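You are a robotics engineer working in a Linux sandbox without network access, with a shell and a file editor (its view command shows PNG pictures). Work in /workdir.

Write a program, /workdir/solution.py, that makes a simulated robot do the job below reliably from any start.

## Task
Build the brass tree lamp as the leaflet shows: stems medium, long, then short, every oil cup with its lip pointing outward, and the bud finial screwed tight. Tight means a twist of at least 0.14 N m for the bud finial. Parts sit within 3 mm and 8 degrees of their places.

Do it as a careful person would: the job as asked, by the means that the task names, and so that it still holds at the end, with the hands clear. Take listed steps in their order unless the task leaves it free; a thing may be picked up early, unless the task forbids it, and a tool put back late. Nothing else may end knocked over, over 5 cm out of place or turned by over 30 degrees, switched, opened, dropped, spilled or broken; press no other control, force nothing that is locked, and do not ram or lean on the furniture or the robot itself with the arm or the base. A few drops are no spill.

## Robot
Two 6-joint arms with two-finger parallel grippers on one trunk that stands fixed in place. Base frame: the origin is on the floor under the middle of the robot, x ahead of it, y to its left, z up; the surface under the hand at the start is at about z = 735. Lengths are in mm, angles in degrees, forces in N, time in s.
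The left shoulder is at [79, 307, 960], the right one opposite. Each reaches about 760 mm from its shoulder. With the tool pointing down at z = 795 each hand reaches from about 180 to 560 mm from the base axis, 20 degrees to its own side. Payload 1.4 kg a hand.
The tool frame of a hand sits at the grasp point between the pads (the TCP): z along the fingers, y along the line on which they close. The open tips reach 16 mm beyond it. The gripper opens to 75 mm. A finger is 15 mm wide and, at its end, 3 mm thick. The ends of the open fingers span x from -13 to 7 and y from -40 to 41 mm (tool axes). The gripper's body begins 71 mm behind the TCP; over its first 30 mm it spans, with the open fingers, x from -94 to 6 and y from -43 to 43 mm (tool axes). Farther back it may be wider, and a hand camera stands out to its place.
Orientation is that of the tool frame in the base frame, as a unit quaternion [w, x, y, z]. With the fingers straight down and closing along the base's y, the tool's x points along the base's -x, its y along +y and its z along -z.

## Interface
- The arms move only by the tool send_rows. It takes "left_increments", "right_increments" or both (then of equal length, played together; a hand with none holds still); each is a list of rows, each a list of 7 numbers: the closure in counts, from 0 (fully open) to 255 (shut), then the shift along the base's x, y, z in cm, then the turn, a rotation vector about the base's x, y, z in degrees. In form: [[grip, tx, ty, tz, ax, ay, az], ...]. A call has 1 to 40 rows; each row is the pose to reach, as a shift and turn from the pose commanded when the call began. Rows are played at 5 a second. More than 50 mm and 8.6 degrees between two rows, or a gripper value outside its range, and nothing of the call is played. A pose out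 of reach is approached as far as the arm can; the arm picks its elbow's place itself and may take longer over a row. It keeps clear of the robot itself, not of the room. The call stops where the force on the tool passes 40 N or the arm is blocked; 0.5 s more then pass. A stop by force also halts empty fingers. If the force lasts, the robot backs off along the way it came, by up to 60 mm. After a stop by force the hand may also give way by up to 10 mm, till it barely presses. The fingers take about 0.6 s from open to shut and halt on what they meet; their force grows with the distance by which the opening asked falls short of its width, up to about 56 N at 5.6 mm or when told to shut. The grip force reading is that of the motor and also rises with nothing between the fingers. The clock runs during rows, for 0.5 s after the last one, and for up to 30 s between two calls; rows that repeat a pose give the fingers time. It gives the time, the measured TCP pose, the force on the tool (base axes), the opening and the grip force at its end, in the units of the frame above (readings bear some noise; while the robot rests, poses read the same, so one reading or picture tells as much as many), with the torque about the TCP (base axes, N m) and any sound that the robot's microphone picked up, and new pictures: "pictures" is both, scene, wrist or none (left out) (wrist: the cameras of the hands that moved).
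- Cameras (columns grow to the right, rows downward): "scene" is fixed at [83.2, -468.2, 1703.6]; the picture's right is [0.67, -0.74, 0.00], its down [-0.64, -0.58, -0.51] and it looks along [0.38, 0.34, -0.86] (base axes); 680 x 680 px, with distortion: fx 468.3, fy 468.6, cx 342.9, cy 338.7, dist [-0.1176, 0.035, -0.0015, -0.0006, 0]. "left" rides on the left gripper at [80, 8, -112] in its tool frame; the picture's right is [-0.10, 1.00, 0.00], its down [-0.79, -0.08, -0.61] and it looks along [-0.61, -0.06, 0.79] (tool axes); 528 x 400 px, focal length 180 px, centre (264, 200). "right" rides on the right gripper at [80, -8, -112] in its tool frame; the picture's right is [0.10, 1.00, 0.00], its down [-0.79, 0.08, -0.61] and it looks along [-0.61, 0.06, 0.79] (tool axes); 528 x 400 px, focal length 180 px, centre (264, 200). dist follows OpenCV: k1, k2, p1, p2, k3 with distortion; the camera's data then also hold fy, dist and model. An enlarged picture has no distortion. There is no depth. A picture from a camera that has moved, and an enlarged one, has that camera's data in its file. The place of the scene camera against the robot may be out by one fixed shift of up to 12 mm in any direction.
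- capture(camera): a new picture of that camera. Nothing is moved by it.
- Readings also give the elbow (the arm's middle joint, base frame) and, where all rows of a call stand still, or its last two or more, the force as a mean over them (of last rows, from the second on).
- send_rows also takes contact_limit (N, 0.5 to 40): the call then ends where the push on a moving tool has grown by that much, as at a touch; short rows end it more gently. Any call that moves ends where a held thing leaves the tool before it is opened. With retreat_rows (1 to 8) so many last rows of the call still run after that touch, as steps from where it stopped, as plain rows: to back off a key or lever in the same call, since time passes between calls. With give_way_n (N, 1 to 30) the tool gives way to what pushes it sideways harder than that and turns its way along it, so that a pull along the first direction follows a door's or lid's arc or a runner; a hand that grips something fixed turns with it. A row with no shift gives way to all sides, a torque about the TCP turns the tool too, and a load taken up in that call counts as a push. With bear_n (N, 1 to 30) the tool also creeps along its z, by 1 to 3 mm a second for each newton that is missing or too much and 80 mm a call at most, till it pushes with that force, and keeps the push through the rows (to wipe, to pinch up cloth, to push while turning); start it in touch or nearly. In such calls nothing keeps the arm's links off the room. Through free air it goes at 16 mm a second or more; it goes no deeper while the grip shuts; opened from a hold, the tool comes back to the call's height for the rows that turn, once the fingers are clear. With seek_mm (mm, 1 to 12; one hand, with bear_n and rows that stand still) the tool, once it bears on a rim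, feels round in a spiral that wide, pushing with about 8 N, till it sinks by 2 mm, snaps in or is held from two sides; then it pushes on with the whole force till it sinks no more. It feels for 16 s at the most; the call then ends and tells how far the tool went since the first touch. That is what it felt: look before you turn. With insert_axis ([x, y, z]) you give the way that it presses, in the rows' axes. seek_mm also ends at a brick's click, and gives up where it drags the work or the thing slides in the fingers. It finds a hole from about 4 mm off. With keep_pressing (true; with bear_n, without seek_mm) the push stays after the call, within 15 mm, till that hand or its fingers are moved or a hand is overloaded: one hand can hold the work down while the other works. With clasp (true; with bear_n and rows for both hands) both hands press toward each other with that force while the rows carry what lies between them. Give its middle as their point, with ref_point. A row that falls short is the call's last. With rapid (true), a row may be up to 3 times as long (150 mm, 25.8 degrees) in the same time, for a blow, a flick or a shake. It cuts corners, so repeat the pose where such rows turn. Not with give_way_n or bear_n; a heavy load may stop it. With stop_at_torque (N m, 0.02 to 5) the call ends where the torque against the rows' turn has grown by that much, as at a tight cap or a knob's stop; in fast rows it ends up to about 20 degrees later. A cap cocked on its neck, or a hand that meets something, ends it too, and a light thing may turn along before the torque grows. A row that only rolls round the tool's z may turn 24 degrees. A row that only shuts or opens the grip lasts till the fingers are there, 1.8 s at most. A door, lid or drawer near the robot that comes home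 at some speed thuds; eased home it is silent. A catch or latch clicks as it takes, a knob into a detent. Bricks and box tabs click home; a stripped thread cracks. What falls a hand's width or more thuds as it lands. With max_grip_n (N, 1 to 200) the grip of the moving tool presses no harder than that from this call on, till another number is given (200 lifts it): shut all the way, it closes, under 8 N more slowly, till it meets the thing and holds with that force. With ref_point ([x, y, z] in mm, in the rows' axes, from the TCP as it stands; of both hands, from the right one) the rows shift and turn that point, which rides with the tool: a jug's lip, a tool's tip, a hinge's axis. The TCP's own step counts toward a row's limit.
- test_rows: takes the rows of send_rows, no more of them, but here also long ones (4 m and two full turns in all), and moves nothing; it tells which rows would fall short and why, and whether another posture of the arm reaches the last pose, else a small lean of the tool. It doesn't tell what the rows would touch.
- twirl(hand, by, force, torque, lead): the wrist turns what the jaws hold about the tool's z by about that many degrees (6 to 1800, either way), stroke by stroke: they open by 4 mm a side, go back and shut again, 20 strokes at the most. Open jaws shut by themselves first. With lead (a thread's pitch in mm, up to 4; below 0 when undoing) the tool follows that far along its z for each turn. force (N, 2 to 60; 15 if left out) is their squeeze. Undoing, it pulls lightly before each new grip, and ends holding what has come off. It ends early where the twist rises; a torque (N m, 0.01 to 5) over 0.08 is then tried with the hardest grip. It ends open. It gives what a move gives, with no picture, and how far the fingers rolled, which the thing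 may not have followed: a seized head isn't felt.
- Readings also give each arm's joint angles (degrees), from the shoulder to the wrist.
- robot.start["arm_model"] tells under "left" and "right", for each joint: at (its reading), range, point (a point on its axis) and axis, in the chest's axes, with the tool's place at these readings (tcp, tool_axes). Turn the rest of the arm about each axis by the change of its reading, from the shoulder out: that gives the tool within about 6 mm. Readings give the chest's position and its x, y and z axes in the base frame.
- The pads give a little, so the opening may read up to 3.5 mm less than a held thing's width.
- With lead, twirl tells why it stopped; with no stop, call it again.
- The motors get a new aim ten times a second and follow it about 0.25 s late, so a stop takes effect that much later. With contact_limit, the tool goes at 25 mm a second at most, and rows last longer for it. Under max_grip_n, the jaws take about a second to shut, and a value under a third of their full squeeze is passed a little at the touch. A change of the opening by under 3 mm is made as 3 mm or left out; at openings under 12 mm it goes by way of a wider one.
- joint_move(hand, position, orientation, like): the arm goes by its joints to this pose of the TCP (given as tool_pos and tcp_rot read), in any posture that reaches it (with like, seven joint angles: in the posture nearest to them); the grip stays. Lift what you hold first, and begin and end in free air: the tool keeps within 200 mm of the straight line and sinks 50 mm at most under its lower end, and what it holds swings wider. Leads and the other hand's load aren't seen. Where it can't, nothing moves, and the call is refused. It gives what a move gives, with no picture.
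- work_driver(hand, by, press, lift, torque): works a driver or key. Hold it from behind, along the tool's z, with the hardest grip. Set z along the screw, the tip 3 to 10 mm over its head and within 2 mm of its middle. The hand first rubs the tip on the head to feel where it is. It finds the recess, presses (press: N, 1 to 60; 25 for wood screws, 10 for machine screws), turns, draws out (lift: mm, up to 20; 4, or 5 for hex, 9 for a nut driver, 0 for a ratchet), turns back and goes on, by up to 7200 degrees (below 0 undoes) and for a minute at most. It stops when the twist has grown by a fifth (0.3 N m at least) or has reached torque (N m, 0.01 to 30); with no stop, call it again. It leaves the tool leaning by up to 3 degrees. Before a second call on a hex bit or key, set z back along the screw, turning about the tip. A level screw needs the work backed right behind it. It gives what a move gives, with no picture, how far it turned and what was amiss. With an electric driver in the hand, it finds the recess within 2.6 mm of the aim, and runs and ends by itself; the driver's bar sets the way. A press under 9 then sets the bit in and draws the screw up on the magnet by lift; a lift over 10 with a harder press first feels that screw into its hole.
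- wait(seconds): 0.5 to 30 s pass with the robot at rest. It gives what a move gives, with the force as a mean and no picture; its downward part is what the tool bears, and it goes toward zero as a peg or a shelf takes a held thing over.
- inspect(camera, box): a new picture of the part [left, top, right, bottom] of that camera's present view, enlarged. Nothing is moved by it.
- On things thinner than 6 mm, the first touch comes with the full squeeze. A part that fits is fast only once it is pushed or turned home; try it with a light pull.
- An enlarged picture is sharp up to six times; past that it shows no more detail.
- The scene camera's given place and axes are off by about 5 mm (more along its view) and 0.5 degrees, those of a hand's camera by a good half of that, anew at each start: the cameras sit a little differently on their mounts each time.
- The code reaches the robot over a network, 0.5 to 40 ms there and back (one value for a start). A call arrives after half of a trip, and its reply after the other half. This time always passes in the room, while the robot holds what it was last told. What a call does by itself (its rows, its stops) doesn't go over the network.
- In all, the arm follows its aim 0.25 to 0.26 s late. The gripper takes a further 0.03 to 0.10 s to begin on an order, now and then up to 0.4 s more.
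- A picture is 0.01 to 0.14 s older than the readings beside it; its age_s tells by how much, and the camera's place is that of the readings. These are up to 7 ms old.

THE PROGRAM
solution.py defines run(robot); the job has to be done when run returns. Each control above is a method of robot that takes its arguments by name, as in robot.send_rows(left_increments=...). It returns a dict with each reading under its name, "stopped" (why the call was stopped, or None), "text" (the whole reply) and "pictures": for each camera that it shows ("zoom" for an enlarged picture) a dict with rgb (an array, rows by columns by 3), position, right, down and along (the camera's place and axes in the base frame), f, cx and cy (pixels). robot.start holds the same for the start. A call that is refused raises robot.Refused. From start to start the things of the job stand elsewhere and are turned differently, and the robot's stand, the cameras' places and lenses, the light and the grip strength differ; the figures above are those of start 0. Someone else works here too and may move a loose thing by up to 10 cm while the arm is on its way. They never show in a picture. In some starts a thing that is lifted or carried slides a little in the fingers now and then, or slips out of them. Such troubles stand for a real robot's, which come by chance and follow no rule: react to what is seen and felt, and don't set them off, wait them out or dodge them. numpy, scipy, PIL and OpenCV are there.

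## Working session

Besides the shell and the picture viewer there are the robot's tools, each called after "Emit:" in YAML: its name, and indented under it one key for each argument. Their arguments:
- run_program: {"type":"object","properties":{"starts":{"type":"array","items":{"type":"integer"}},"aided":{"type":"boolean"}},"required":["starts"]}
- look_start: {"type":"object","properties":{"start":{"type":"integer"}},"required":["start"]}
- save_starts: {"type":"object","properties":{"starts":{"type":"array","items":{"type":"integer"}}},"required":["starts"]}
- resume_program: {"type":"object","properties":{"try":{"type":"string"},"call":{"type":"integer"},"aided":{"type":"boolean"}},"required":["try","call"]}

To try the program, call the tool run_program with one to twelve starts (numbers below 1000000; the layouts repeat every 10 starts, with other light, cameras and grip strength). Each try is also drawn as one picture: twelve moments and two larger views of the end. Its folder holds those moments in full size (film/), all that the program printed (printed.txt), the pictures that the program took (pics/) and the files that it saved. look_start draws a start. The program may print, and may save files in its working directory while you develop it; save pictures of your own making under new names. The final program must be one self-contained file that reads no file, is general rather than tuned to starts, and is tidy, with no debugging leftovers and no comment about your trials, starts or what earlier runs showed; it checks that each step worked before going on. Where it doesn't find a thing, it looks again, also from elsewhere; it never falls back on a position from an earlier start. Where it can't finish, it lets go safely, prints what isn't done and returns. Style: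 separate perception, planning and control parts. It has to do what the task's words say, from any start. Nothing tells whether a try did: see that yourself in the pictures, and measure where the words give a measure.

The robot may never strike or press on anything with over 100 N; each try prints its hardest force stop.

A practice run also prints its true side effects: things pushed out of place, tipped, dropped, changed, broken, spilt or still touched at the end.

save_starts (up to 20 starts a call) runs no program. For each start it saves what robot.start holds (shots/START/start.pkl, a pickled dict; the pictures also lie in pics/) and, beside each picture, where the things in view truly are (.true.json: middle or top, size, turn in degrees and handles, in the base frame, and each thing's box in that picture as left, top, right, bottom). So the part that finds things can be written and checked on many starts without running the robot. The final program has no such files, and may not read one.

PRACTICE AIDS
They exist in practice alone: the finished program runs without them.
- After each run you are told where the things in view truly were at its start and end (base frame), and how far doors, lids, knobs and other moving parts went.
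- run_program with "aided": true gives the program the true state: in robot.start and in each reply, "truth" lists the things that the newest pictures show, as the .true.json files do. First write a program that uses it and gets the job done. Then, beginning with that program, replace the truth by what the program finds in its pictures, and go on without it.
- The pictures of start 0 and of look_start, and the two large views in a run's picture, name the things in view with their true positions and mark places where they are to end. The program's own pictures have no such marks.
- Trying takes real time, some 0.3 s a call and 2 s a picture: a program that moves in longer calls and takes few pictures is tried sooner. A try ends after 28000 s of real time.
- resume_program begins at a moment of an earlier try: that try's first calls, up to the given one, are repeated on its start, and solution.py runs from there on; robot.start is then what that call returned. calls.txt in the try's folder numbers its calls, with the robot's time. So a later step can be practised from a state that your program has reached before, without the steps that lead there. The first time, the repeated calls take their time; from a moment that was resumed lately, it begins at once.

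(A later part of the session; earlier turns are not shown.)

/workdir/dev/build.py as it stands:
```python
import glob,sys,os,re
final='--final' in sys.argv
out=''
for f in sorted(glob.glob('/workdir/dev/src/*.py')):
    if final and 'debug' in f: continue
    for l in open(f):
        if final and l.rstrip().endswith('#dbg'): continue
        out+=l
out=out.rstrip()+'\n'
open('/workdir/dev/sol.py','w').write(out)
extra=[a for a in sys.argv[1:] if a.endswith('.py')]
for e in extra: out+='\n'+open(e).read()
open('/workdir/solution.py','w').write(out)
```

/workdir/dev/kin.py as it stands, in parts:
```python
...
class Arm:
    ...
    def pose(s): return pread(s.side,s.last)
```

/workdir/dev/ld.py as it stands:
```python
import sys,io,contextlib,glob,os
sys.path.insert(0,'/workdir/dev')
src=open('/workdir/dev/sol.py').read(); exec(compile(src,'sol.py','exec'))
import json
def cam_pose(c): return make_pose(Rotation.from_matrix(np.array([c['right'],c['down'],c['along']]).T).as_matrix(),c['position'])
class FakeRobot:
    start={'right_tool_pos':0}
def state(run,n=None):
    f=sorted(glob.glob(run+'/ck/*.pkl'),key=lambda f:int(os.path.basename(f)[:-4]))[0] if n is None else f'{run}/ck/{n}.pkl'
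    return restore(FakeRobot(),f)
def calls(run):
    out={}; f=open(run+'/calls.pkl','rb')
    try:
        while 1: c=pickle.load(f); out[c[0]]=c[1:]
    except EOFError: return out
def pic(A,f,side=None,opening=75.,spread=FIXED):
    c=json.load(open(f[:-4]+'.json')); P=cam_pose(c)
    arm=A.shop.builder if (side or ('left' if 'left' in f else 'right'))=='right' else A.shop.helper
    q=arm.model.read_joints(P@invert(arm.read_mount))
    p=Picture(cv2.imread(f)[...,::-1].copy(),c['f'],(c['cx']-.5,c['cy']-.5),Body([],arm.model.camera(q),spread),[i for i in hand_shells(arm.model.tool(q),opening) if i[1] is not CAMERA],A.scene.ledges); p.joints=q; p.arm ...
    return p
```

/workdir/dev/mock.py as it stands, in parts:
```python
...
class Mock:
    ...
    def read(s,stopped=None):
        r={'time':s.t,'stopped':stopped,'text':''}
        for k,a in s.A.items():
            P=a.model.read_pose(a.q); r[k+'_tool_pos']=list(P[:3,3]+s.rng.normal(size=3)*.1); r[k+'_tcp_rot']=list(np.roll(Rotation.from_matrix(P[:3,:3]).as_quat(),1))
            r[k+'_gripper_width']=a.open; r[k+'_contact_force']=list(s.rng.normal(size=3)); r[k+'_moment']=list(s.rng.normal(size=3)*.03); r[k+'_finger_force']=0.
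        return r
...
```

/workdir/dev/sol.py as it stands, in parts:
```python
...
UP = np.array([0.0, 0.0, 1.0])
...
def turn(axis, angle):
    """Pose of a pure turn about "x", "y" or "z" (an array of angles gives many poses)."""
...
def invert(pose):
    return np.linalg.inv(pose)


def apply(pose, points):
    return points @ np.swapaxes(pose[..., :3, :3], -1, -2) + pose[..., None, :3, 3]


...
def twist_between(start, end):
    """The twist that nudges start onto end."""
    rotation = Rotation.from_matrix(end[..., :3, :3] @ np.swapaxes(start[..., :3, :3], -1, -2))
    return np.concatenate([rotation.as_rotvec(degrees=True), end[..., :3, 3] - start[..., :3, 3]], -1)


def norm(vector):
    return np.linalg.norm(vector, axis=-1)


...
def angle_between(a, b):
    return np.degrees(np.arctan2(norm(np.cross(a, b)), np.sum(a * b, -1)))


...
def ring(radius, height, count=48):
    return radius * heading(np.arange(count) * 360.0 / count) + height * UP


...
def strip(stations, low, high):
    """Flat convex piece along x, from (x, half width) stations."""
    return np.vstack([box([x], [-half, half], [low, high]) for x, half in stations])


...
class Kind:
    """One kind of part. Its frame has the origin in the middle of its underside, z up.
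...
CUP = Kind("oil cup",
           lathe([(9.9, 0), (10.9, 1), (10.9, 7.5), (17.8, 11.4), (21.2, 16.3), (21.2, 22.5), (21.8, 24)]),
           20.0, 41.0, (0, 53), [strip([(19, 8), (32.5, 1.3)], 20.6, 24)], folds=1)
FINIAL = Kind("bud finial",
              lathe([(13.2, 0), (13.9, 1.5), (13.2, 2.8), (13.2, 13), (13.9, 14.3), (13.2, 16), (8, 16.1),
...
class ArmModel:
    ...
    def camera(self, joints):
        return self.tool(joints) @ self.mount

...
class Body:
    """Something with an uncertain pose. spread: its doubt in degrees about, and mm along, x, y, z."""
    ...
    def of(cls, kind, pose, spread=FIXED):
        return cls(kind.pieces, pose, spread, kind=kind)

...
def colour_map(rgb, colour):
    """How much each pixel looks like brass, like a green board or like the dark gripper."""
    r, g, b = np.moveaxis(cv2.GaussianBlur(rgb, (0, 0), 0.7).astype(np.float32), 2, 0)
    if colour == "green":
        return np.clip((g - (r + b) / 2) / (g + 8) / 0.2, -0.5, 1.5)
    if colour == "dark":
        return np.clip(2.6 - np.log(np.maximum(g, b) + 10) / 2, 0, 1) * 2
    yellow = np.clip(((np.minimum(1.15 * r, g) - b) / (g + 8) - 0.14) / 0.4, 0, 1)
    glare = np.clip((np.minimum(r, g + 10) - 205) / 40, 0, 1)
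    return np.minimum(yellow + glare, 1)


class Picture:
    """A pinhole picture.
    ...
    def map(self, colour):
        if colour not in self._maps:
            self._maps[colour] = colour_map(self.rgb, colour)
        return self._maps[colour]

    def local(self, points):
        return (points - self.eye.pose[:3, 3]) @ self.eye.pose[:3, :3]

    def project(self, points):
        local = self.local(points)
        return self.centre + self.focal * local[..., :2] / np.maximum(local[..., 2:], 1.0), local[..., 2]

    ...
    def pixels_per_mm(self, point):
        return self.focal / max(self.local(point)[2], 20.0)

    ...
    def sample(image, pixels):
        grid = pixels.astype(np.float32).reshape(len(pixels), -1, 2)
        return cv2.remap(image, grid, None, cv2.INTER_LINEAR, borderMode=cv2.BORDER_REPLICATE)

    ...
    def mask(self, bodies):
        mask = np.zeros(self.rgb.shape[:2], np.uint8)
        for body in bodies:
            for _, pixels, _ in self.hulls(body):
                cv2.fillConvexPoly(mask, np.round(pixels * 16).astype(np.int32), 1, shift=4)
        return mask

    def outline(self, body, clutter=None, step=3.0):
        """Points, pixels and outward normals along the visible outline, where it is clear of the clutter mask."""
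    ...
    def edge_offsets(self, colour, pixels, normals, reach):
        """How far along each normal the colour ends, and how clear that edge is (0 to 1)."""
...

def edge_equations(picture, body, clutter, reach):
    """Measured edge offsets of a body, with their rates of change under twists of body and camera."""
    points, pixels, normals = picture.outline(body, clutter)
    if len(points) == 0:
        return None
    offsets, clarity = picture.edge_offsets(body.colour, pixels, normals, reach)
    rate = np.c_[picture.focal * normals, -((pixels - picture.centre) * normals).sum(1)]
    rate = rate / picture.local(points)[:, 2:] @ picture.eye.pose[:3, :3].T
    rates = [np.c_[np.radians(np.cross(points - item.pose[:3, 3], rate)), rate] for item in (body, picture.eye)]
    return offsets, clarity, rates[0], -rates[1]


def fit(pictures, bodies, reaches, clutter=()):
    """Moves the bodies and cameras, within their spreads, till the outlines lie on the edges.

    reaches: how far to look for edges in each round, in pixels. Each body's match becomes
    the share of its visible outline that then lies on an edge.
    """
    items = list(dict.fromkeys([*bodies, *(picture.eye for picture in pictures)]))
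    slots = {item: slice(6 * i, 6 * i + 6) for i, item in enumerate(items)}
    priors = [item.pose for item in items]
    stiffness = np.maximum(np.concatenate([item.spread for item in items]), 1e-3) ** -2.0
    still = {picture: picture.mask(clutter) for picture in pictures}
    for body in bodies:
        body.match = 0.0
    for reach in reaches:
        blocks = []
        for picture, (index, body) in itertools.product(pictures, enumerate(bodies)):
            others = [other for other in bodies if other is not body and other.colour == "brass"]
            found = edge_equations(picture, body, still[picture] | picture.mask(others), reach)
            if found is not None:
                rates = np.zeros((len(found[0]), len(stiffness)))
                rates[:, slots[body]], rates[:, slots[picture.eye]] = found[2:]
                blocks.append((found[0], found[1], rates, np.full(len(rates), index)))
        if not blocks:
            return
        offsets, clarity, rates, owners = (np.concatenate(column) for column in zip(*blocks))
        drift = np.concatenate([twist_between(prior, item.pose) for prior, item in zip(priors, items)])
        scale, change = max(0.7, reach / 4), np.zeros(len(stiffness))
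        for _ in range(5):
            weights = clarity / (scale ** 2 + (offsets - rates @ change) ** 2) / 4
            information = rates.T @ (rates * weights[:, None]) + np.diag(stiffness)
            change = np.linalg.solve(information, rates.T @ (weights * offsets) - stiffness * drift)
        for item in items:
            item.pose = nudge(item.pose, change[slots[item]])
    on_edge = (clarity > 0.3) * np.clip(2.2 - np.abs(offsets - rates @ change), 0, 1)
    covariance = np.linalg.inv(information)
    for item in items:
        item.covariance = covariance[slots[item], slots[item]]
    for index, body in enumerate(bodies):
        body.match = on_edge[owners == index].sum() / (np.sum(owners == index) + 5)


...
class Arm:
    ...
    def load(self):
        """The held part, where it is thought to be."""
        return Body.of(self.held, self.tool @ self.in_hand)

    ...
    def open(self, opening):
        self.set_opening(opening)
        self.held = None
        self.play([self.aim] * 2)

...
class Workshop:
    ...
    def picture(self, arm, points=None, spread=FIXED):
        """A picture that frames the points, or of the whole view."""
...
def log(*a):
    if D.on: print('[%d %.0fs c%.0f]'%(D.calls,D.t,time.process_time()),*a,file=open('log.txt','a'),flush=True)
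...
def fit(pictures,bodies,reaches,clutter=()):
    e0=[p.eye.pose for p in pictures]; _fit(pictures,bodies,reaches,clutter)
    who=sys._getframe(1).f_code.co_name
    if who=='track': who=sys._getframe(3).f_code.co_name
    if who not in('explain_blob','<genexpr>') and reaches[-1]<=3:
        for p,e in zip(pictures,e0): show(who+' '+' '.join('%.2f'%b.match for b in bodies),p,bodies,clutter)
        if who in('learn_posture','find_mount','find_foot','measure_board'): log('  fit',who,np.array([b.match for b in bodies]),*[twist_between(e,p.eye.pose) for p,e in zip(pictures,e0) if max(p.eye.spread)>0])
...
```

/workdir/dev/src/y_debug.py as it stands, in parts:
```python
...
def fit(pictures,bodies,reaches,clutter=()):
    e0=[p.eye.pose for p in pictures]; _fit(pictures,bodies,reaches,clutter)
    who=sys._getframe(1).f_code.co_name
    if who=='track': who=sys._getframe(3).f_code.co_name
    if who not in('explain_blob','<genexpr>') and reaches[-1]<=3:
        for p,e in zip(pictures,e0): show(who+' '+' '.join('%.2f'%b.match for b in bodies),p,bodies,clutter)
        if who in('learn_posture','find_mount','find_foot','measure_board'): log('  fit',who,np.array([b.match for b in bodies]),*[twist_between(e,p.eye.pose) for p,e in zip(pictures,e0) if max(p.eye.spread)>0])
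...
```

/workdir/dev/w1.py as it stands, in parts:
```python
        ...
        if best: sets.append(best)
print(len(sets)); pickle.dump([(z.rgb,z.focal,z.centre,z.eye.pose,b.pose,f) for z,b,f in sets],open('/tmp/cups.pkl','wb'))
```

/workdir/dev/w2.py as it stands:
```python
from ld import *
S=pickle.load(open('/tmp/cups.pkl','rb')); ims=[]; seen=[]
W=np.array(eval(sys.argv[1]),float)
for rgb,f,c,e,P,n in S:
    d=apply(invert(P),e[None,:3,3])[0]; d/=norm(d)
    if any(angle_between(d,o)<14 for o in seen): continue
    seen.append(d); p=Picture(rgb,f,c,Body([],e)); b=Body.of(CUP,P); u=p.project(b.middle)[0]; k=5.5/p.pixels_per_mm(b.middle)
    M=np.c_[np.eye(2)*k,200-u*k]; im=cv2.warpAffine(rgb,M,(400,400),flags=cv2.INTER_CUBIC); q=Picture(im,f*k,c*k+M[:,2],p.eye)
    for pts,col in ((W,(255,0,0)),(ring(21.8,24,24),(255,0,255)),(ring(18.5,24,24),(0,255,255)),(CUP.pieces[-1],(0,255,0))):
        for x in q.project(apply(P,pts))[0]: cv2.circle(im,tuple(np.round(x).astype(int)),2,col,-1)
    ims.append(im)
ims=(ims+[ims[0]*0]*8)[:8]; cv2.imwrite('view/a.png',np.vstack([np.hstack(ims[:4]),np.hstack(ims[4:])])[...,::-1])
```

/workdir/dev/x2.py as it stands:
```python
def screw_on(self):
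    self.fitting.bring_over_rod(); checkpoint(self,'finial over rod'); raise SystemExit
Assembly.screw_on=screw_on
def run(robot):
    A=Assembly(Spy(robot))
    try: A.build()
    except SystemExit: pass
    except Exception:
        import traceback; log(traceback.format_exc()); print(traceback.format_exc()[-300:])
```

```bash
cd /workdir; ls runs; cat runs/011_start0/log.txt | cut -c1-220 | head -150
```

```text
002_start1
003_start7
004_start10
004_start19
005_start5
006_start10
006_start3
006_start6
006_start7
007_start0
007_start4
007_start7
007_start8
008_start0
008_start4
008_start7
009_start0
009_start7
010_start0
010_start7
011_start0
011_start7
[2 2s c1]   fit find_mount [0.88] [-0.06 -0.22  0.08  1.25 -0.09 -2.59]
[4 5s c1]   fit find_mount [0.89] [-0.01  0.06 -0.11  0.14 -0.38 -0.39]
[6 8s c2]   fit measure_board [0.89] [-1.85 -1.73  0.04 -0.86  0.9   0.02]
[8 9s c2]   fit learn_posture [0.89] [ -2.04  -1.54   0.97 -11.15  13.61  -0.54]
[10 12s c2]   fit learn_posture [0.87] [-0.12 -0.21 -1.62  0.42  8.5  -0.17]
[12 16s c3]   fit learn_posture [0.89] [ -0.34  -1.16  -1.3  -13.55   9.54  -1.51]
[14 19s c3]   fit learn_posture [0.89] [-0.25 -0.28  0.83 -3.   -1.28 -1.39]
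[16 22s c3]   fit learn_posture [0.82] [  0.26  -0.6    0.75  -4.14 -10.63  -1.32]
[18 26s c4]   fit learn_posture [0.95] [-0.9  -0.35  0.1  -2.68  6.42 -1.26]
[20 29s c4]   fit find_foot [0.86]
[21 29s c4]   fit find_foot [0.92]
[24 35s c4]   fit measure_board [0.9] [-0.07  0.08 -0.    0.    0.   -0.02]
[27 42s c5]   fit learn_posture [0.93 0.88 0.83] [-0.87  3.6  -0.65 27.17  8.55  5.75]
[29 46s c5]   fit learn_posture [0.44 0.88 0.  ] [-0.59  0.09 -1.88  5.14  9.95 -4.27]
[31 49s c5]   fit learn_posture [0.79 0.85 0.81] [ 0.26 -0.4   1.57 -7.99 -8.13 -2.01]
[33 51s c5]   fit learn_posture [0.9  0.85 0.72] [-0.44  0.37 -1.06  0.51  8.86  0.53]
[35 53s c6]   fit learn_posture [0.92 0.87 0.11] [ 0.01 -0.42 -2.05 -6.28  7.27 -0.54]
[37 56s c6]   fit learn_posture [0.  0.9 0. ] [ 0.23  0.35  0.89  0.8  -5.57  0.93]
[39 59s c6]   fit learn_posture [0.91 0.91 0.84] [ 0.28 -0.12  0.17  0.51 -1.21  0.15]
[42 61s c6]   fit learn_posture [0.8  0.92 0.  ] [-0.78 -0.13 -0.69  0.66  4.84 -1.7 ]
[45 63s c6]   fit learn_posture [0.88 0.84 0.72] [-0.1   0.06  0.39  3.05 -1.39 -0.06]
[46 63s c30]   found oil cup [397.39 348.22 759.6 ] tilt 0 yaw -0 match 0.82
[46 63s c30]   found oil cup [404.47 214.37 761.57] tilt 0 yaw 174 match 0.95
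[46 63s c30]   found oil cup [499.32 281.   759.68] tilt 0 yaw -113 match 0.91
[46 63s c30]   found oil cup [366.8  303.03 750.95] tilt 51 yaw 45 match 0.74
[46 63s c30]   found four-armed crown [526.84 140.41 759.49] tilt 0 yaw 44 match 0.93
[46 63s c30]   found oil cup [501.43 362.69 759.25] tilt 0 yaw 98 match 0.89
[46 63s c30]   found oil cup [569.15 274.67 759.53] tilt 0 yaw -34 match 0.93
[46 63s c30]   found oil cup [576.02 354.92 759.45] tilt 0 yaw 113 match 0.85
[48 89s c30]   fit learn_posture [0.79 0.86 0.96] [0.07 0.28 0.3  0.6  0.23 3.11]
[51 92s c31]   fit learn_posture [0.88 0.88 0.95] [ 0.33 -0.24  0.16  1.18 -3.11 -1.93]
[54 94s c31]   fit learn_posture [0.88 0.   0.96] [ 0.13  0.67 -0.01  3.72  0.31  1.11]
[57 96s c31]   fit learn_posture [0.96 0.   0.94] [-0.15  0.45  0.05  2.37  1.4  -1.38]
[60 100s c31]   fit learn_posture [0.97 0.76 0.91] [-0.14  0.45  0.2   1.83 -2.24  0.48]
[61 100s c36]   found three-armed crown [ 422.23 -491.14  759.98] tilt 0 yaw 77 match 0.92
[61 100s c36]   found short stem [ 549.63 -476.92  761.14] tilt 0 yaw -0 match 0.95
[61 100s c36]   found long stem [ 636.83 -522.18  749.89] tilt 90 yaw 97 match 0.87
[61 100s c36]   found bud finial [ 676.88 -298.42  746.58] tilt 91 yaw 56 match 0.76
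[61 100s c36]   found medium stem [ 671.91 -381.19  756.44] tilt 0 yaw 4 match 0.96
[61 100s c36] ==== CKPT fitting the medium stem
[61 100s c36] MOVE medium stem(672,-381 t0) r c23 a=45 wp=45 az=4 -> (388,-88 t0)
[63 111s c36]   fit learn_posture [0. 0. 0.] [0. 0. 0. 0. 0. 0.]
[64 111s c36] look medium stem 0.91 [-0.22  0.14 -0.   -2.61  1.93  1.24]
[66 112s c36] look medium stem 0.82 [ 0.09  0.17 -0.   -0.96 -0.02  0.92]
[69 118s c36] gripped medium stem width 37.7 of 37.2 [-0.2  -0.07  0.08  0.44  0.65  0.13]
[71 120s c37] in hand medium stem 0.79 [ 0.2  -1.13 -0.2   0.04 -0.16 -1.48] width 37.7
[73 126s c37]   fit learn_posture [0.   0.84 0.95] [ 0.02  0.19  0.53  0.35 -0.02 -0.52]
[76 129s c37] in hand medium stem 0.63 [-0.31  2.23  0.31 -0.06  0.4   1.38] width 37.1
[78 132s c37] STOPPED stopped in row 4 (right hand): the force on the tool changed by as much as was asked; the commanded pose now lies on the row's line, as far along as the tool got
[78 132s c37] TEXT stopped in row 4 (right hand): the force on the tool changed by as much as was asked; the commanded pose now lies on the row's line, as far along as the tool got
[78 132s c37] down F [ 0.1 -1.   1.3] M [ 0.01 -0.01 -0.02] lag [ 0.48 -0.38  0.31  1.58  1.77  0.03]
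[82 135s c37] look medium stem 0.92 [-0.05  0.03  0.    2.09  0.3   1.04]
[82 135s c37] MOVE medium stem(390,-88 t0) r c14 a=54 wp=54 az=30 -> goal
[84 137s c37]   fit learn_posture [0.   0.8  0.93] [ 0.01  0.01  0.22  0.09  1.1  -0.03]
[85 137s c37] look medium stem 0.90 [-0.07  0.06 -0.   -0.53  0.8  -0.37]
[87 138s c37] look medium stem 0.74 [ 0.01  0.1  -0.   -0.41  0.18 -0.41]
[90 143s c37] gripped medium stem width 37.1 of 37.2 [ 0.34 -0.18 -0.02  1.46  0.1   0.26]
[92 145s c37] in hand medium stem 0.79 [ 0.16 -0.71 -0.23  1.11 -0.05 -2.29] width 36.8
[94 148s c38] in hand medium stem 0.82 [-0.12  0.58  0.17  0.78 -0.05  0.06] width 36.0
[97 152s c38] sight 0.90 0.96 [-0.34  0.48 -0.2   0.1   0.07  0.  ]
[97 152s c38] line up [-0.04 -2.34 -0.    5.33 -1.08 -7.73] base [ 0.01  0.43 -0.24 -2.85 -0.83  2.72]
[100 154s c38] sight 0.91 0.95 [-0.68 -0.03 -0.4   0.17 -0.   -0.16]
[100 154s c38] line up [-0.17 -0.24  0.    0.39 -0.66  0.3 ] base [ 0.08  0.47 -0.22 -3.35 -0.86  2.5 ]
[102 157s c38] entered F [ 0.4 -0.1 -1.7] M [-0.02  0.03  0.01] lag [-0.08  1.3  -0.03 -3.44  1.27 -5.26]
[105 163s c38] seated F [ 1.2  0.  -0.7] M [-0.01  0.13  0.01] lag [-0.12  0.27 -0.05 -1.31  1.01 -2.45]
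[110 166s c38] CHECK medium stem 0.84 0.77 [ 0.49  3.96 -0.96 -3.09  0.24 -0.89]
[110 166s c38] ==== CKPT fitting the four-armed crown
[110 166s c38] behind three-armed crown 2.8294417258213644 2.8294417258213644
[110 166s c38] behind short stem 2.1088953865386824 2.1088953865386824
[110 166s c38] behind long stem 3.005626704714428 3.005626704714428
[110 166s c39] behind bud finial 10.820241761288656 18.949986037429472
[110 166s c39] MOVE bud finial(677,-298 t91) r c30 a=-178 END wp=46 az=29 -> (322,-9 t91)
[112 171s c39]   fit learn_posture [0.   0.83 0.  ] [ 0.16  0.11 -0.24 -2.1   0.01 -0.64]
[113 171s c39] look bud finial 0.85 [-2.14 -1.31 -1.82 -2.19  2.11  1.07]
[115 173s c40] look bud finial 0.80 [ 0.74  0.48  1.31 -0.74  0.24  1.7 ]
[118 178s c40] gripped bud finial width 52.5 of 52.0 [ 0.2  -0.62 -0.1   2.75  1.23  2.03]
[120 180s c40] in hand bud finial 0.86 [-0.05  0.1   1.06  2.67 -0.63 -2.01] width 52.5
[123 190s c40]   fit learn_posture [0.   0.85 0.77] [ 0.23  0.09 -0.01 -2.68  0.49 -0.62]
[126 194s c40] in hand bud finial 0.83 [ 2.83 -0.01 -0.72  0.66  0.67  2.69] width 51.9
[128 196s c40] down F [-0.8  0.5  0.7] M [-0.05  0.03 -0.01] lag [ 0.11 -0.42 -0.14  1.94  0.79  1.34]
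[132 199s c40] look bud finial 0.75 [-0.45 -0.4  -1.37  0.58  1.47  0.03]
[132 199s c40] MOVE four-armed crown(527,140 t0) r c11 a=57 wp=57 az=84 -> goal
[134 202s c40]   fit learn_posture [0.   0.81 0.  ] [-0.12  0.21 -0.85 -2.38 -0.4   0.34]
[135 202s c40] look four-armed crown 0.98 [-0.15  0.11  0.16 -0.22 -0.73  0.06]
[137 204s c40] look four-armed crown 0.95 [ 0.06  0.07  0.04 -0.24 -2.2  -0.01]
[140 209s c40] gripped four-armed crown width 26.1 of 27.0 [ 0.76 -0.11  0.18  1.28  1.68  1.29]
[142 211s c41] in hand four-armed crown 0.79 [ 2.3  -0.41  1.66  0.05 -0.04  0.47] width 25.8
[144 216s c41] in hand four-armed crown 0.87 [-0.18 -0.12 -0.02 -0.25  0.2   0.19] width 25.8
[147 221s c41] sight 0.88 0.97 [ 0.44  0.14  0.15  0.19 -0.11 -0.1 ]
[147 221s c41] line up [  2.01  -0.78  -0.31   8.52  -3.68 -15.46] base [ 0.    0.24  0.44  1.24 -0.03  2.64]
[150 222s c41] sight 0.89 0.97 [-0.03 -0.01 -0.01  0.01  0.05  0.02]
[150 222s c41] line up [ 0.03 -0.22  0.22  0.51 -1.   -0.21] base [ 0.11  0.24  0.32  1.49 -0.14  2.25]
[153 224s c41] sight 0.90 0.97 [ 0.04 -0.    0.03 -0.01  0.05  0.02]
[153 224s c41] line up [-0.05  0.03 -0.44 -0.02 -0.16  1.02] base [ 0.    0.25 -0.34  1.77 -0.89  2.6 ]
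[155 227s c41] entered F [-0.4  0.4 -2.7] M [ 0.02  0.08 -0.02] lag [-1.33  1.    0.77 -4.8   3.88 -0.21]
[158 232s c41] seated F [-0.5  0.4 -2.7] M [-0.01  0.05  0.  ] lag [-1.22  0.9   0.57 -5.54  3.77  0.27]
[163 235s c42] CHECK four-armed crown 0.93 0.92 [-0.26 -0.25  0.68 -0.22 -0.51 -1.08]
[163 235s c42] ==== CKPT filling the four-armed crown with cups
[163 235s c43] MOVE oil cup(404,214 t0) l c13 a=32 wp=32 az=-6 -> (292,116 t0)
[165 240s c43]   fit learn_posture [0.92 0.95 0.78] [-0.01 -0.1  -0.78 -0.27  2.73 -1.03]
[166 240s c43] look oil cup 0.85 [-0.12 -0.56 -0.53 -1.19  1.56  1.71]
[168 242s c43] look oil cup 0.78 [-0.13 -0.2   0.64 -0.67  0.89 -0.19]
[171 247s c43] gripped oil cup width 40.6 of 41.0 [ 0.07  0.06  0.11  0.15 -0.05  0.3 ]
[173 249s c43] in hand oil cup 0.77 [-0.32 -0.08 -1.23  2.97  0.1  -2.05] width 40.6
[175 252s c44]   fit learn_posture [0.62 0.   0.86] [ 0.05 -0.28  0.28  0.5   1.06 -0.02]
[178 255s c44] in hand oil cup 0.67 [-0.37  2.15 -0.    0.39  0.05 -0.72] width 40.6
[180 258s c44] STOPPED stopped in row 4 (left hand): the force on the tool changed by as much as was asked; the commanded pose now lies on the row's line, as far along as the tool got
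[180 258s c44] TEXT stopped in row 4 (left hand): the force on the tool changed by as much as was asked; the commanded pose now lies on the row's line, as far along as the tool got
[180 258s c44] down F [0.9 0.7 0. ] M [-0.01  0.02 -0.01] lag [-1.18 -1.04  0.03  3.22 -4.95  0.17]
[184 261s c44] look oil cup 0.61 [ 0.12  0.08 -2.43  3.47 -8.4   6.08]
[184 261s c44] MOVE oil cup(295,108 t0) r c4 a=16 wp=16 az=-262 -> goal
[187 269s c44]   fit learn_posture [0.   0.94 0.  ] [ 0.02 -0.3  -0.74 -2.71  1.64  1.37]
[188 269s c44] look oil cup 0.62 [ 0.02  0.04  1.63  1.46 -3.15 -2.71]
[190 271s c44] look oil cup 0.56 [-0.02  0.06 -0.26  0.83 -1.19  0.36]
[193 276s c44] gripped oil cup width 42.3 of 41.0 [ 0.2   0.11  0.19  1.14 -0.28  1.32]
[195 278s c44] in hand oil cup 0.65 [-0.22  0.64  0.17  1.87 -0.05 -1.92] width 42.3
[197 282s c44] in hand oil cup 0.63 [ 0.52 -0.7  -0.65  0.1  -0.38 -0.57] width 42.3
[200 286s c45] sight 0.71 0.94 [ 0.64 -0.52 -0.33 -0.74 -0.23  0.94]
[200 286s c45] line up [  0.35   2.21  -1.65  -2.49  -0.69 -13.6 ] base [-0.07  0.38 -0.59 -1.3  -0.53  5.05]
[203 287s c45] sight 0.57 0.92 [-0.03  0.89 -0.03 -0.57  0.11  0.49]
[203 287s c45] line up [ 0.45 -0.56 -0.36  0.42 -1.62 -1.54] base [-0.1   0.48 -0.72 -0.47 -1.12  4.02]
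[206 289s c45] sight 0.60 0.91 [ 0.64  0.25  0.35 -0.51  0.06  0.48]
[206 289s c45] line up [ 0.77 -0.44  0.67  0.72  0.3   2.14] base [-0.18  0.52 -0.74 -0.09 -1.05  4.03]
[208 292s c45] seated F [0.3 0.3 1.2] M [ 0.    0.   -0.03] lag [-0.27 -0.28 -0.04  0.73 -0.57  1.04]
[213 295s c45] CHECK cup 0.77 0.95 [-0.72 -0.43  0.92  0.64  0.03  3.04] crown [-0.14  0.01  0.2   0.94 -0.77  2.56]
[213 295s c45] ==== CKPT filling the four-armed crown with cups
[213 295s c46] MOVE oil cup(569,275 t0) l c13 a=32 wp=32 az=-34 -> (472,8 t0)
[215 299s c46]   fit learn_posture [0.91 0.   0.94] [ 0.44 -0.16  0.19  0.01  0.88  0.7 ]
[216 299s c46] look oil cup 0.75 [-0.14 -0.13  2.89 -0.99 -0.32  5.65]
[218 301s c47] look oil cup 0.72 [-0.13  0.03  0.2  -1.32  0.2  -0.79]
[221 306s c47] gripped oil cup width 40.3 of 41.0 [-0.1  -0.59  0.04  1.53 -2.42 -0.21]
[223 308s c47] in hand oil cup 0.64 [0.47 2.14 1.25 3.42 0.26 2.2 ] width 40.3
[225 311s c47]   fit learn_posture [0.95 0.   0.81] [ 0.77 -0.25  0.27 -0.95 -5.23 -1.56]
[228 314s c47] in hand oil cup 0.59 [-0.75  2.06 -0.69  0.54  0.14 -1.04] width 40.3
[230 317s c47] down F [-2.4  2.8  5.4] M [ 0.07  0.12 -0.02] lag [-0.64 -0.92  0.35  3.04 -3.93  4.62]
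[234 320s c47] look oil cup 0.57 [ 0.11  0.16  1.91  5.4  -7.09  7.11]
[234 320s c47] MOVE oil cup(477,1 t0) r c4 a=16 wp=16 az=2 -> goal
[237 326s c47]   fit learn_posture [0.61 0.96 0.91] [-0.24 -0.84 -0.14 -3.55  2.59 -0.61]
[238 326s c47] look oil cup 0.54 [ 0.02  0.08 -0.21  1.51 -0.39 -2.36]
[238 326s c47] SETBACK the oil cup is not where it was
[238 326s c47] ==== CKPT filling the four-armed crown with cups
[241 335s c47]   fit learn_posture [0.87 0.   0.67] [ 0.35 -0.51  0.01 -0.13 -2.17 -0.14]
[244 338s c48]   fit learn_posture [0.66 0.82 0.9 ] [ 0.26 -0.36  0.14 -1.18  0.55 -0.39]
[245 338s c50]   found oil cup [483.29  -2.16 747.36] tilt 0 yaw -19 match 0.86
[245 338s c51] MOVE oil cup(483,-2 t0) r c4 a=16 wp=16 az=1 -> goal
[248 350s c51]   fit learn_posture [0.6  0.94 0.92] [-0.12 -0.79 -0.07 -3.22  2.74 -0.23]
[249 350s c51] look oil cup 0.57 [ 0.01  0.04 -0.33 -2.01  3.01  1.41]
[251 352s c51] look oil cup 0.53 [ 0.07 -0.11  0.75 -2.76  1.98  1.22]
[251 352s c51] SETBACK the oil cup is not where it was
[251 352s c51] ==== CKPT filling the four-armed crown with cups
```

```bash
cd /workdir; sed -i "s/    who=sys._getframe(1).f_code.co_name/    if not D.on: return\n    who=sys._getframe(1).f_code.co_name/" dev/src/y_debug.py; python3 dev/build.py dev/x2.py; cd dev; sed -i 's#^sets=\[\]#sets=[]; os.chdir("/workdir")#' w1.py; sed -i 's#^S=pickle#os.chdir("/workdir"); S=pickle#' w2.py; time python3 w1.py && python3 w2.py "[(0,0,14),(10,0,17.5),(20,0,21),(34,0,25.5)]"; ls -la ../view/a.png
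```

```text
24
-rw-r--r-- 1 agent agent 1628235 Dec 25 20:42 ../view/a.png
real	0m3.802s
user	0m3.734s
sys	0m0.159s
```

View /workdir/view/a.png

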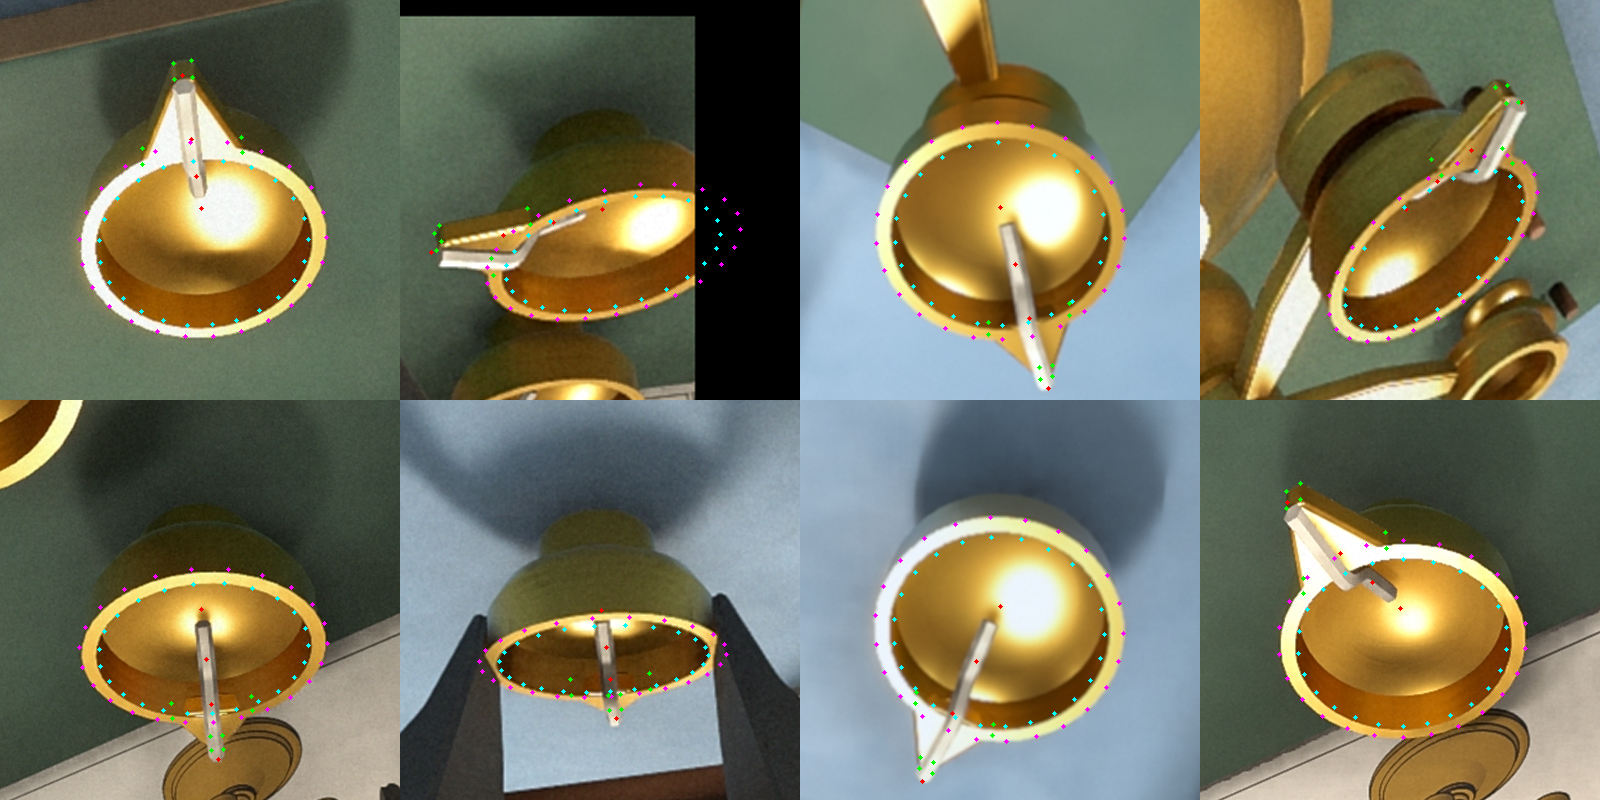

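```bash
cd /workdir; python3 - <<'E'
import re
def sub(f,a,b,n=1):
    s=open(f).read(); assert s.count(a)>=1,(f,a); open(f,'w').write(s.replace(a,b) if n==0 else s.replace(a,b,n))
open('dev/ed.py','w').write('''def sub(f,a,b,n=1):
    f='/workdir/dev/src/'+[x for x in __import__('os').listdir('/workdir/dev/src') if x.startswith(f)][0]
    s=open(f).read(); assert s.count(a)>=1,(f,a); assert n==0 or s.count(a)==1,('many',f,a); open(f,'w').write(s.replace(a,b))
def between(f,a,b,new):
    f='/workdir/dev/src/'+[x for x in __import__('os').listdir('/workdir/dev/src') if x.startswith(f)][0]
    s=open(f).read(); i=s.index(a); j=s.index(b,i+1) if b else len(s); open(f,'w').write(s[:i]+new+s[j:])
''')
E
cd dev; python3 - <<'E'
from ed import *
sub('c_','''    if colour == "dark":
''','''    if colour == "light":
        return np.log(r + g + 30) * 1.2
    if colour == "white":
        return np.clip((b / (np.maximum(r, g) + 8) - 0.35) / 0.4, 0, 1)
    if colour == "dark":
''')
sub('c_','How much each pixel looks like brass, like a green board or like the dark gripper.','How much each pixel looks like brass, a green board, a light rim, a white wick or the dark gripper.')
between('c_','def edge_equations','def fit(','''def edge_sources(picture, body, clutter):
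    """The things whose outlines show for a body, each with the mask of where they do not."""
    yield body, clutter
    if body.kind is CUP and angle_between(picture.eye.pose[:3, 3] - body.middle, body.pose[:3, 2]) < 75:
        wall = cv2.erode(picture.mask([body]), np.ones((3, 3), np.uint8))
        yield Body(CUP_TOP, body.pose, colour="light"), clutter | (1 - wall)


def edge_equations(picture, body, clutter, reach):
    """Measured edge offsets of a body, with their rates of change under twists of body and camera."""
    points, pixels, normals = picture.outline(body, clutter)
    if len(points) == 0:
        return None
    offsets, clarity = picture.edge_offsets(body.colour, pixels, normals, reach)
    rate = np.c_[picture.focal * normals, -((pixels - picture.centre) * normals).sum(1)]
    rate = rate / picture.local(points)[:, 2:] @ picture.eye.pose[:3, :3].T
    rates = [np.c_[np.radians(np.cross(points - item.pose[:3, 3], rate)), rate] for item in (body, picture.eye)]
    return offsets, clarity, rates[0], -rates[1]


''')
sub('c_','''            found = edge_equations(picture, body, still[picture] | picture.mask(others), reach)
            if found is not None:
                rates = np.zeros((len(found[0]), len(stiffness)))
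                rates[:, slots[body]], rates[:, slots[picture.eye]] = found[2:]
                blocks.append((found[0], found[1], rates, np.full(len(rates), index)))
''','''            for source, hidden in edge_sources(picture, body, still[picture] | picture.mask(others)):
                found = edge_equations(picture, source, hidden, reach)
                if found is not None:
                    rates = np.zeros((len(found[0]), len(stiffness)))
                    rates[:, slots[body]], rates[:, slots[picture.eye]] = found[2:]
                    blocks.append((*found[:2], rates, np.full(len(rates), index), np.full(len(rates), source is body)))
''')
sub('c_','offsets, clarity, rates, owners = (','offsets, clarity, rates, owners, outer = (')
sub('c_','''        body.match = on_edge[owners == index].sum() / (np.sum(owners == index) + 5)
''','''        own = owners == index
        body.match = on_edge[own].sum() / (np.where(outer[own], 1.0, 0.45).sum() + 5)
''')
sub('b_','''FINIAL = Kind(''','''CUP_TOP = [ring(21.4, 24), strip([(19, 8), (32.5, 1.3)], 24, 24)]
WICK = np.c_[np.linspace(4, 31, 19), np.zeros(19), np.interp(np.linspace(4, 31, 19), (3, 18, 32), (14, 26, 26))]
FINIAL = Kind(''')
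E
python3 build.py dev/x2.py 2>/dev/null || (cd ..; python3 dev/build.py dev/x2.py); cat > w3.py <<'E'
from ld import *
from scipy.optimize import minimize
S=pickle.load(open('/tmp/cups.pkl','rb')); L=[]
for rgb,f,c,e,P,n in S:
    p=Picture(rgb,f,c,Body([],e)); b=Body.of(CUP,P,(.3,.3,.5,8,8,1.5)); fit([p],[b],(8,6,4,3,3)); 
    o=[]
    for src,h in edge_sources(p,b,np.zeros(rgb.shape[:2],np.uint8)):
        pts,uv,nn=p.outline(src,h)
        if len(pts)==0: continue
        off,cl=p.edge_offsets(src.colour,uv,nn,3); l=apply(invert(b.pose),pts); k=p.pixels_per_mm(b.middle)
        for nm,s in ((('rim',(l[:,2]>23)&(norm(l[:,:2])<22)),('wall',(l[:,2]<23)&(l[:,2]>15)&(norm(l[:,:2])<22)),('bowl',(l[:,2]<15)&(l[:,2]>8)),('foot',l[:,2]<8),('lip',norm(l[:,:2])>23))):
            s=s&(cl>.5)
            if s.sum()>6: o.append('%s%s %.2f(%d)'%(src.colour[0],nm,np.median(off[s])/k,s.sum()))
    print(n[-14:],'%.2f'%b.match,'el %.0f'%(90-angle_between(e[:3,3]-b.middle,UP)),twist_between(P,b.pose)[3:],*o); L.append((p,b))
def score(v):
    r=np.linspace(v[0],v[4],20); W=np.c_[r,0*r,np.interp(r,v[[0,2,4]],v[[1,3,5]])]; t=0
    for p,b in L:
        best=-9
        for a in np.arange(-12,13,2.):
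            m=[p.sample(p.map('white'),p.project(apply(b.pose@turn('z',a),W+[0,y,0]))[0])[:,0] for y in(0,-3.5,3.5)]; best=max(best,(m[0]-(m[1]+m[2])/2).mean())
        t+=best
    return -t/len(L)
for v0 in ([4,14,18,26,31,26],[5,18,16,24,30,27]):
    r=minimize(lambda u:score(np.r_[v0[0],u[:4][0],u[1],u[2],v0[4],u[3]]),np.array(v0,float)[[1,2,3,5]],method='Nelder-Mead',options=dict(maxfev=120)); print(r.x,r.fun)
E
python3 w3.py
```

```text
s/191_zoom.png 1.09 el 47 [ 0.32 -0.06 -0.23] brim -0.00(102) bwall -0.06(55) bbowl 0.29(9) blip 0.25(33) lrim -0.04(48) llip -0.00(40)
s/193_zoom.png 0.98 el 39 [ 0.49 -0.06 -0.27] brim -0.01(100) bwall -0.09(34) bbowl 0.12(22) bfoot 0.45(27) blip 0.42(11) lrim -0.12(49) llip 0.13(38)
s/199_zoom.png 0.97 el 32 [-0.22 -0.02  0.28] brim -0.01(28) bbowl -0.01(15) bfoot 0.31(29) blip 0.17(23) lrim -0.41(34) llip 0.07(13)
s/241_zoom.png 0.81 el 57 [-0.51 -0.31  0.65] brim -0.01(81) bwall -0.26(19) blip 0.01(19) lrim 0.05(58)
s/242_zoom.png 0.71 el 30 [-0.09  0.5   0.16] brim 0.04(52) bwall -0.27(17) bbowl 0.28(9) blip 0.36(17) lrim 0.01(32) llip 0.95(13)
s/245_zoom.png 0.94 el 47 [-0.2   0.14  0.2 ] brim -0.00(89) bwall -0.11(43) bbowl 0.49(15) bfoot 0.34(26) blip -0.15(21) lrim 0.00(73)
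s/247_zoom.png 0.89 el 39 [ 0.19 -0.19 -0.08] brim -0.03(84) bwall -0.17(32) bbowl 0.20(22) bfoot 0.33(37) blip -0.07(7) lrim -0.02(72)
s/261_zoom.png 0.81 el 23 [ 0.05 -0.01 -0.31] brim 0.08(49) bwall -0.72(8) bbowl -0.22(23) bfoot 0.12(34) blip 0.07(11) lrim 0.11(49)
s/265_zoom.png 0.82 el 45 [-0.1  -0.    0.12] brim -0.00(87) bwall -0.08(16) bbowl 0.08(15) bfoot 0.33(26) blip -0.46(22) lrim -0.01(72)
s/269_zoom.png 0.76 el 59 [-0.92 -0.06  1.04] brim 0.03(83) bwall -0.49(16) blip -0.52(21) lrim 0.04(59)
s/283_zoom.png 0.80 el 52 [-0.54 -0.03  0.47] brim 0.01(91) bwall -0.46(12) blip -0.22(23) lrim 0.05(69)
s/299_zoom.png 0.78 el 52 [-0.58 -0.04  0.51] brim 0.00(92) bwall -0.37(11) blip -0.31(22) lrim 0.04(70)
s/312_zoom.png 0.77 el 60 [-1.73 -0.15  2.03] brim 0.03(87) bwall -0.46(16) blip -0.30(21) lrim 0.07(59)
s/314_zoom.png 0.79 el 52 [-0.56 -0.04  0.49] brim 0.01(90) bwall -0.41(13) blip -0.24(23) lrim 0.04(68)
s/329_zoom.png 0.79 el 52 [-0.56 -0.05  0.5 ] brim 0.01(94) bwall -0.37(11) blip -0.33(22) lrim 0.03(69)
s/199_zoom.png 1.04 el 48 [ 0.32  0.   -0.21] brim -0.02(84) bwall -0.07(55) blip 0.18(35) lrim -0.04(48) llip 0.08(39)
s/202_zoom.png 0.89 el 48 [ 0.2  -0.04 -0.11] brim -0.04(87) bwall -0.21(37) bbowl 0.44(8) bfoot 0.45(23) blip 0.19(37) lrim -0.07(53) llip 0.08(25)
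s/205_zoom.png 0.71 el 40 [ 0.48 -0.15 -0.18] brim -0.05(68) bwall -0.24(35) bbowl 0.47(15) bfoot 0.46(28) blip 0.34(23) lrim -0.08(52) llip 0.11(32)
s/215_zoom.png 1.02 el 48 [ 0.3   0.   -0.17] brim -0.02(82) bwall -0.08(53) blip 0.21(34) lrim -0.06(48) llip 0.12(39)
s/219_zoom.png 0.89 el 48 [ 0.4  -0.14 -0.26] brim -0.06(89) bwall -0.22(37) bbowl 0.52(7) bfoot 0.45(22) blip 0.18(37) lrim -0.05(55) llip 0.10(26)
s/221_zoom.png 0.81 el 40 [ 0.64 -0.15 -0.32] brim -0.04(66) bwall -0.22(33) bbowl 0.15(17) bfoot 0.46(27) blip 0.20(22) lrim -0.14(53) llip 0.22(35)
s/231_zoom.png 1.01 el 48 [ 0.32  0.   -0.2 ] brim -0.01(83) bwall -0.05(61) blip 0.19(35) lrim -0.06(49) llip 0.09(39)
s/235_zoom.png 0.89 el 48 [ 0.36 -0.12 -0.25] brim -0.05(86) bwall -0.16(35) bbowl 0.51(8) bfoot 0.46(22) blip 0.25(37) lrim -0.04(54) llip 0.08(27)
s/237_zoom.png 0.81 el 40 [ 0.35 -0.04 -0.14] brim -0.02(67) bwall -0.14(33) bbowl 0.19(21) bfoot 0.45(23) blip 0.18(21) lrim -0.18(52) llip 0.19(40)
[14.92 19.96 24.77 23.63] -0.6605138182640076
[16.51 19.03 20.74 24.27] -0.6749462485313416
```

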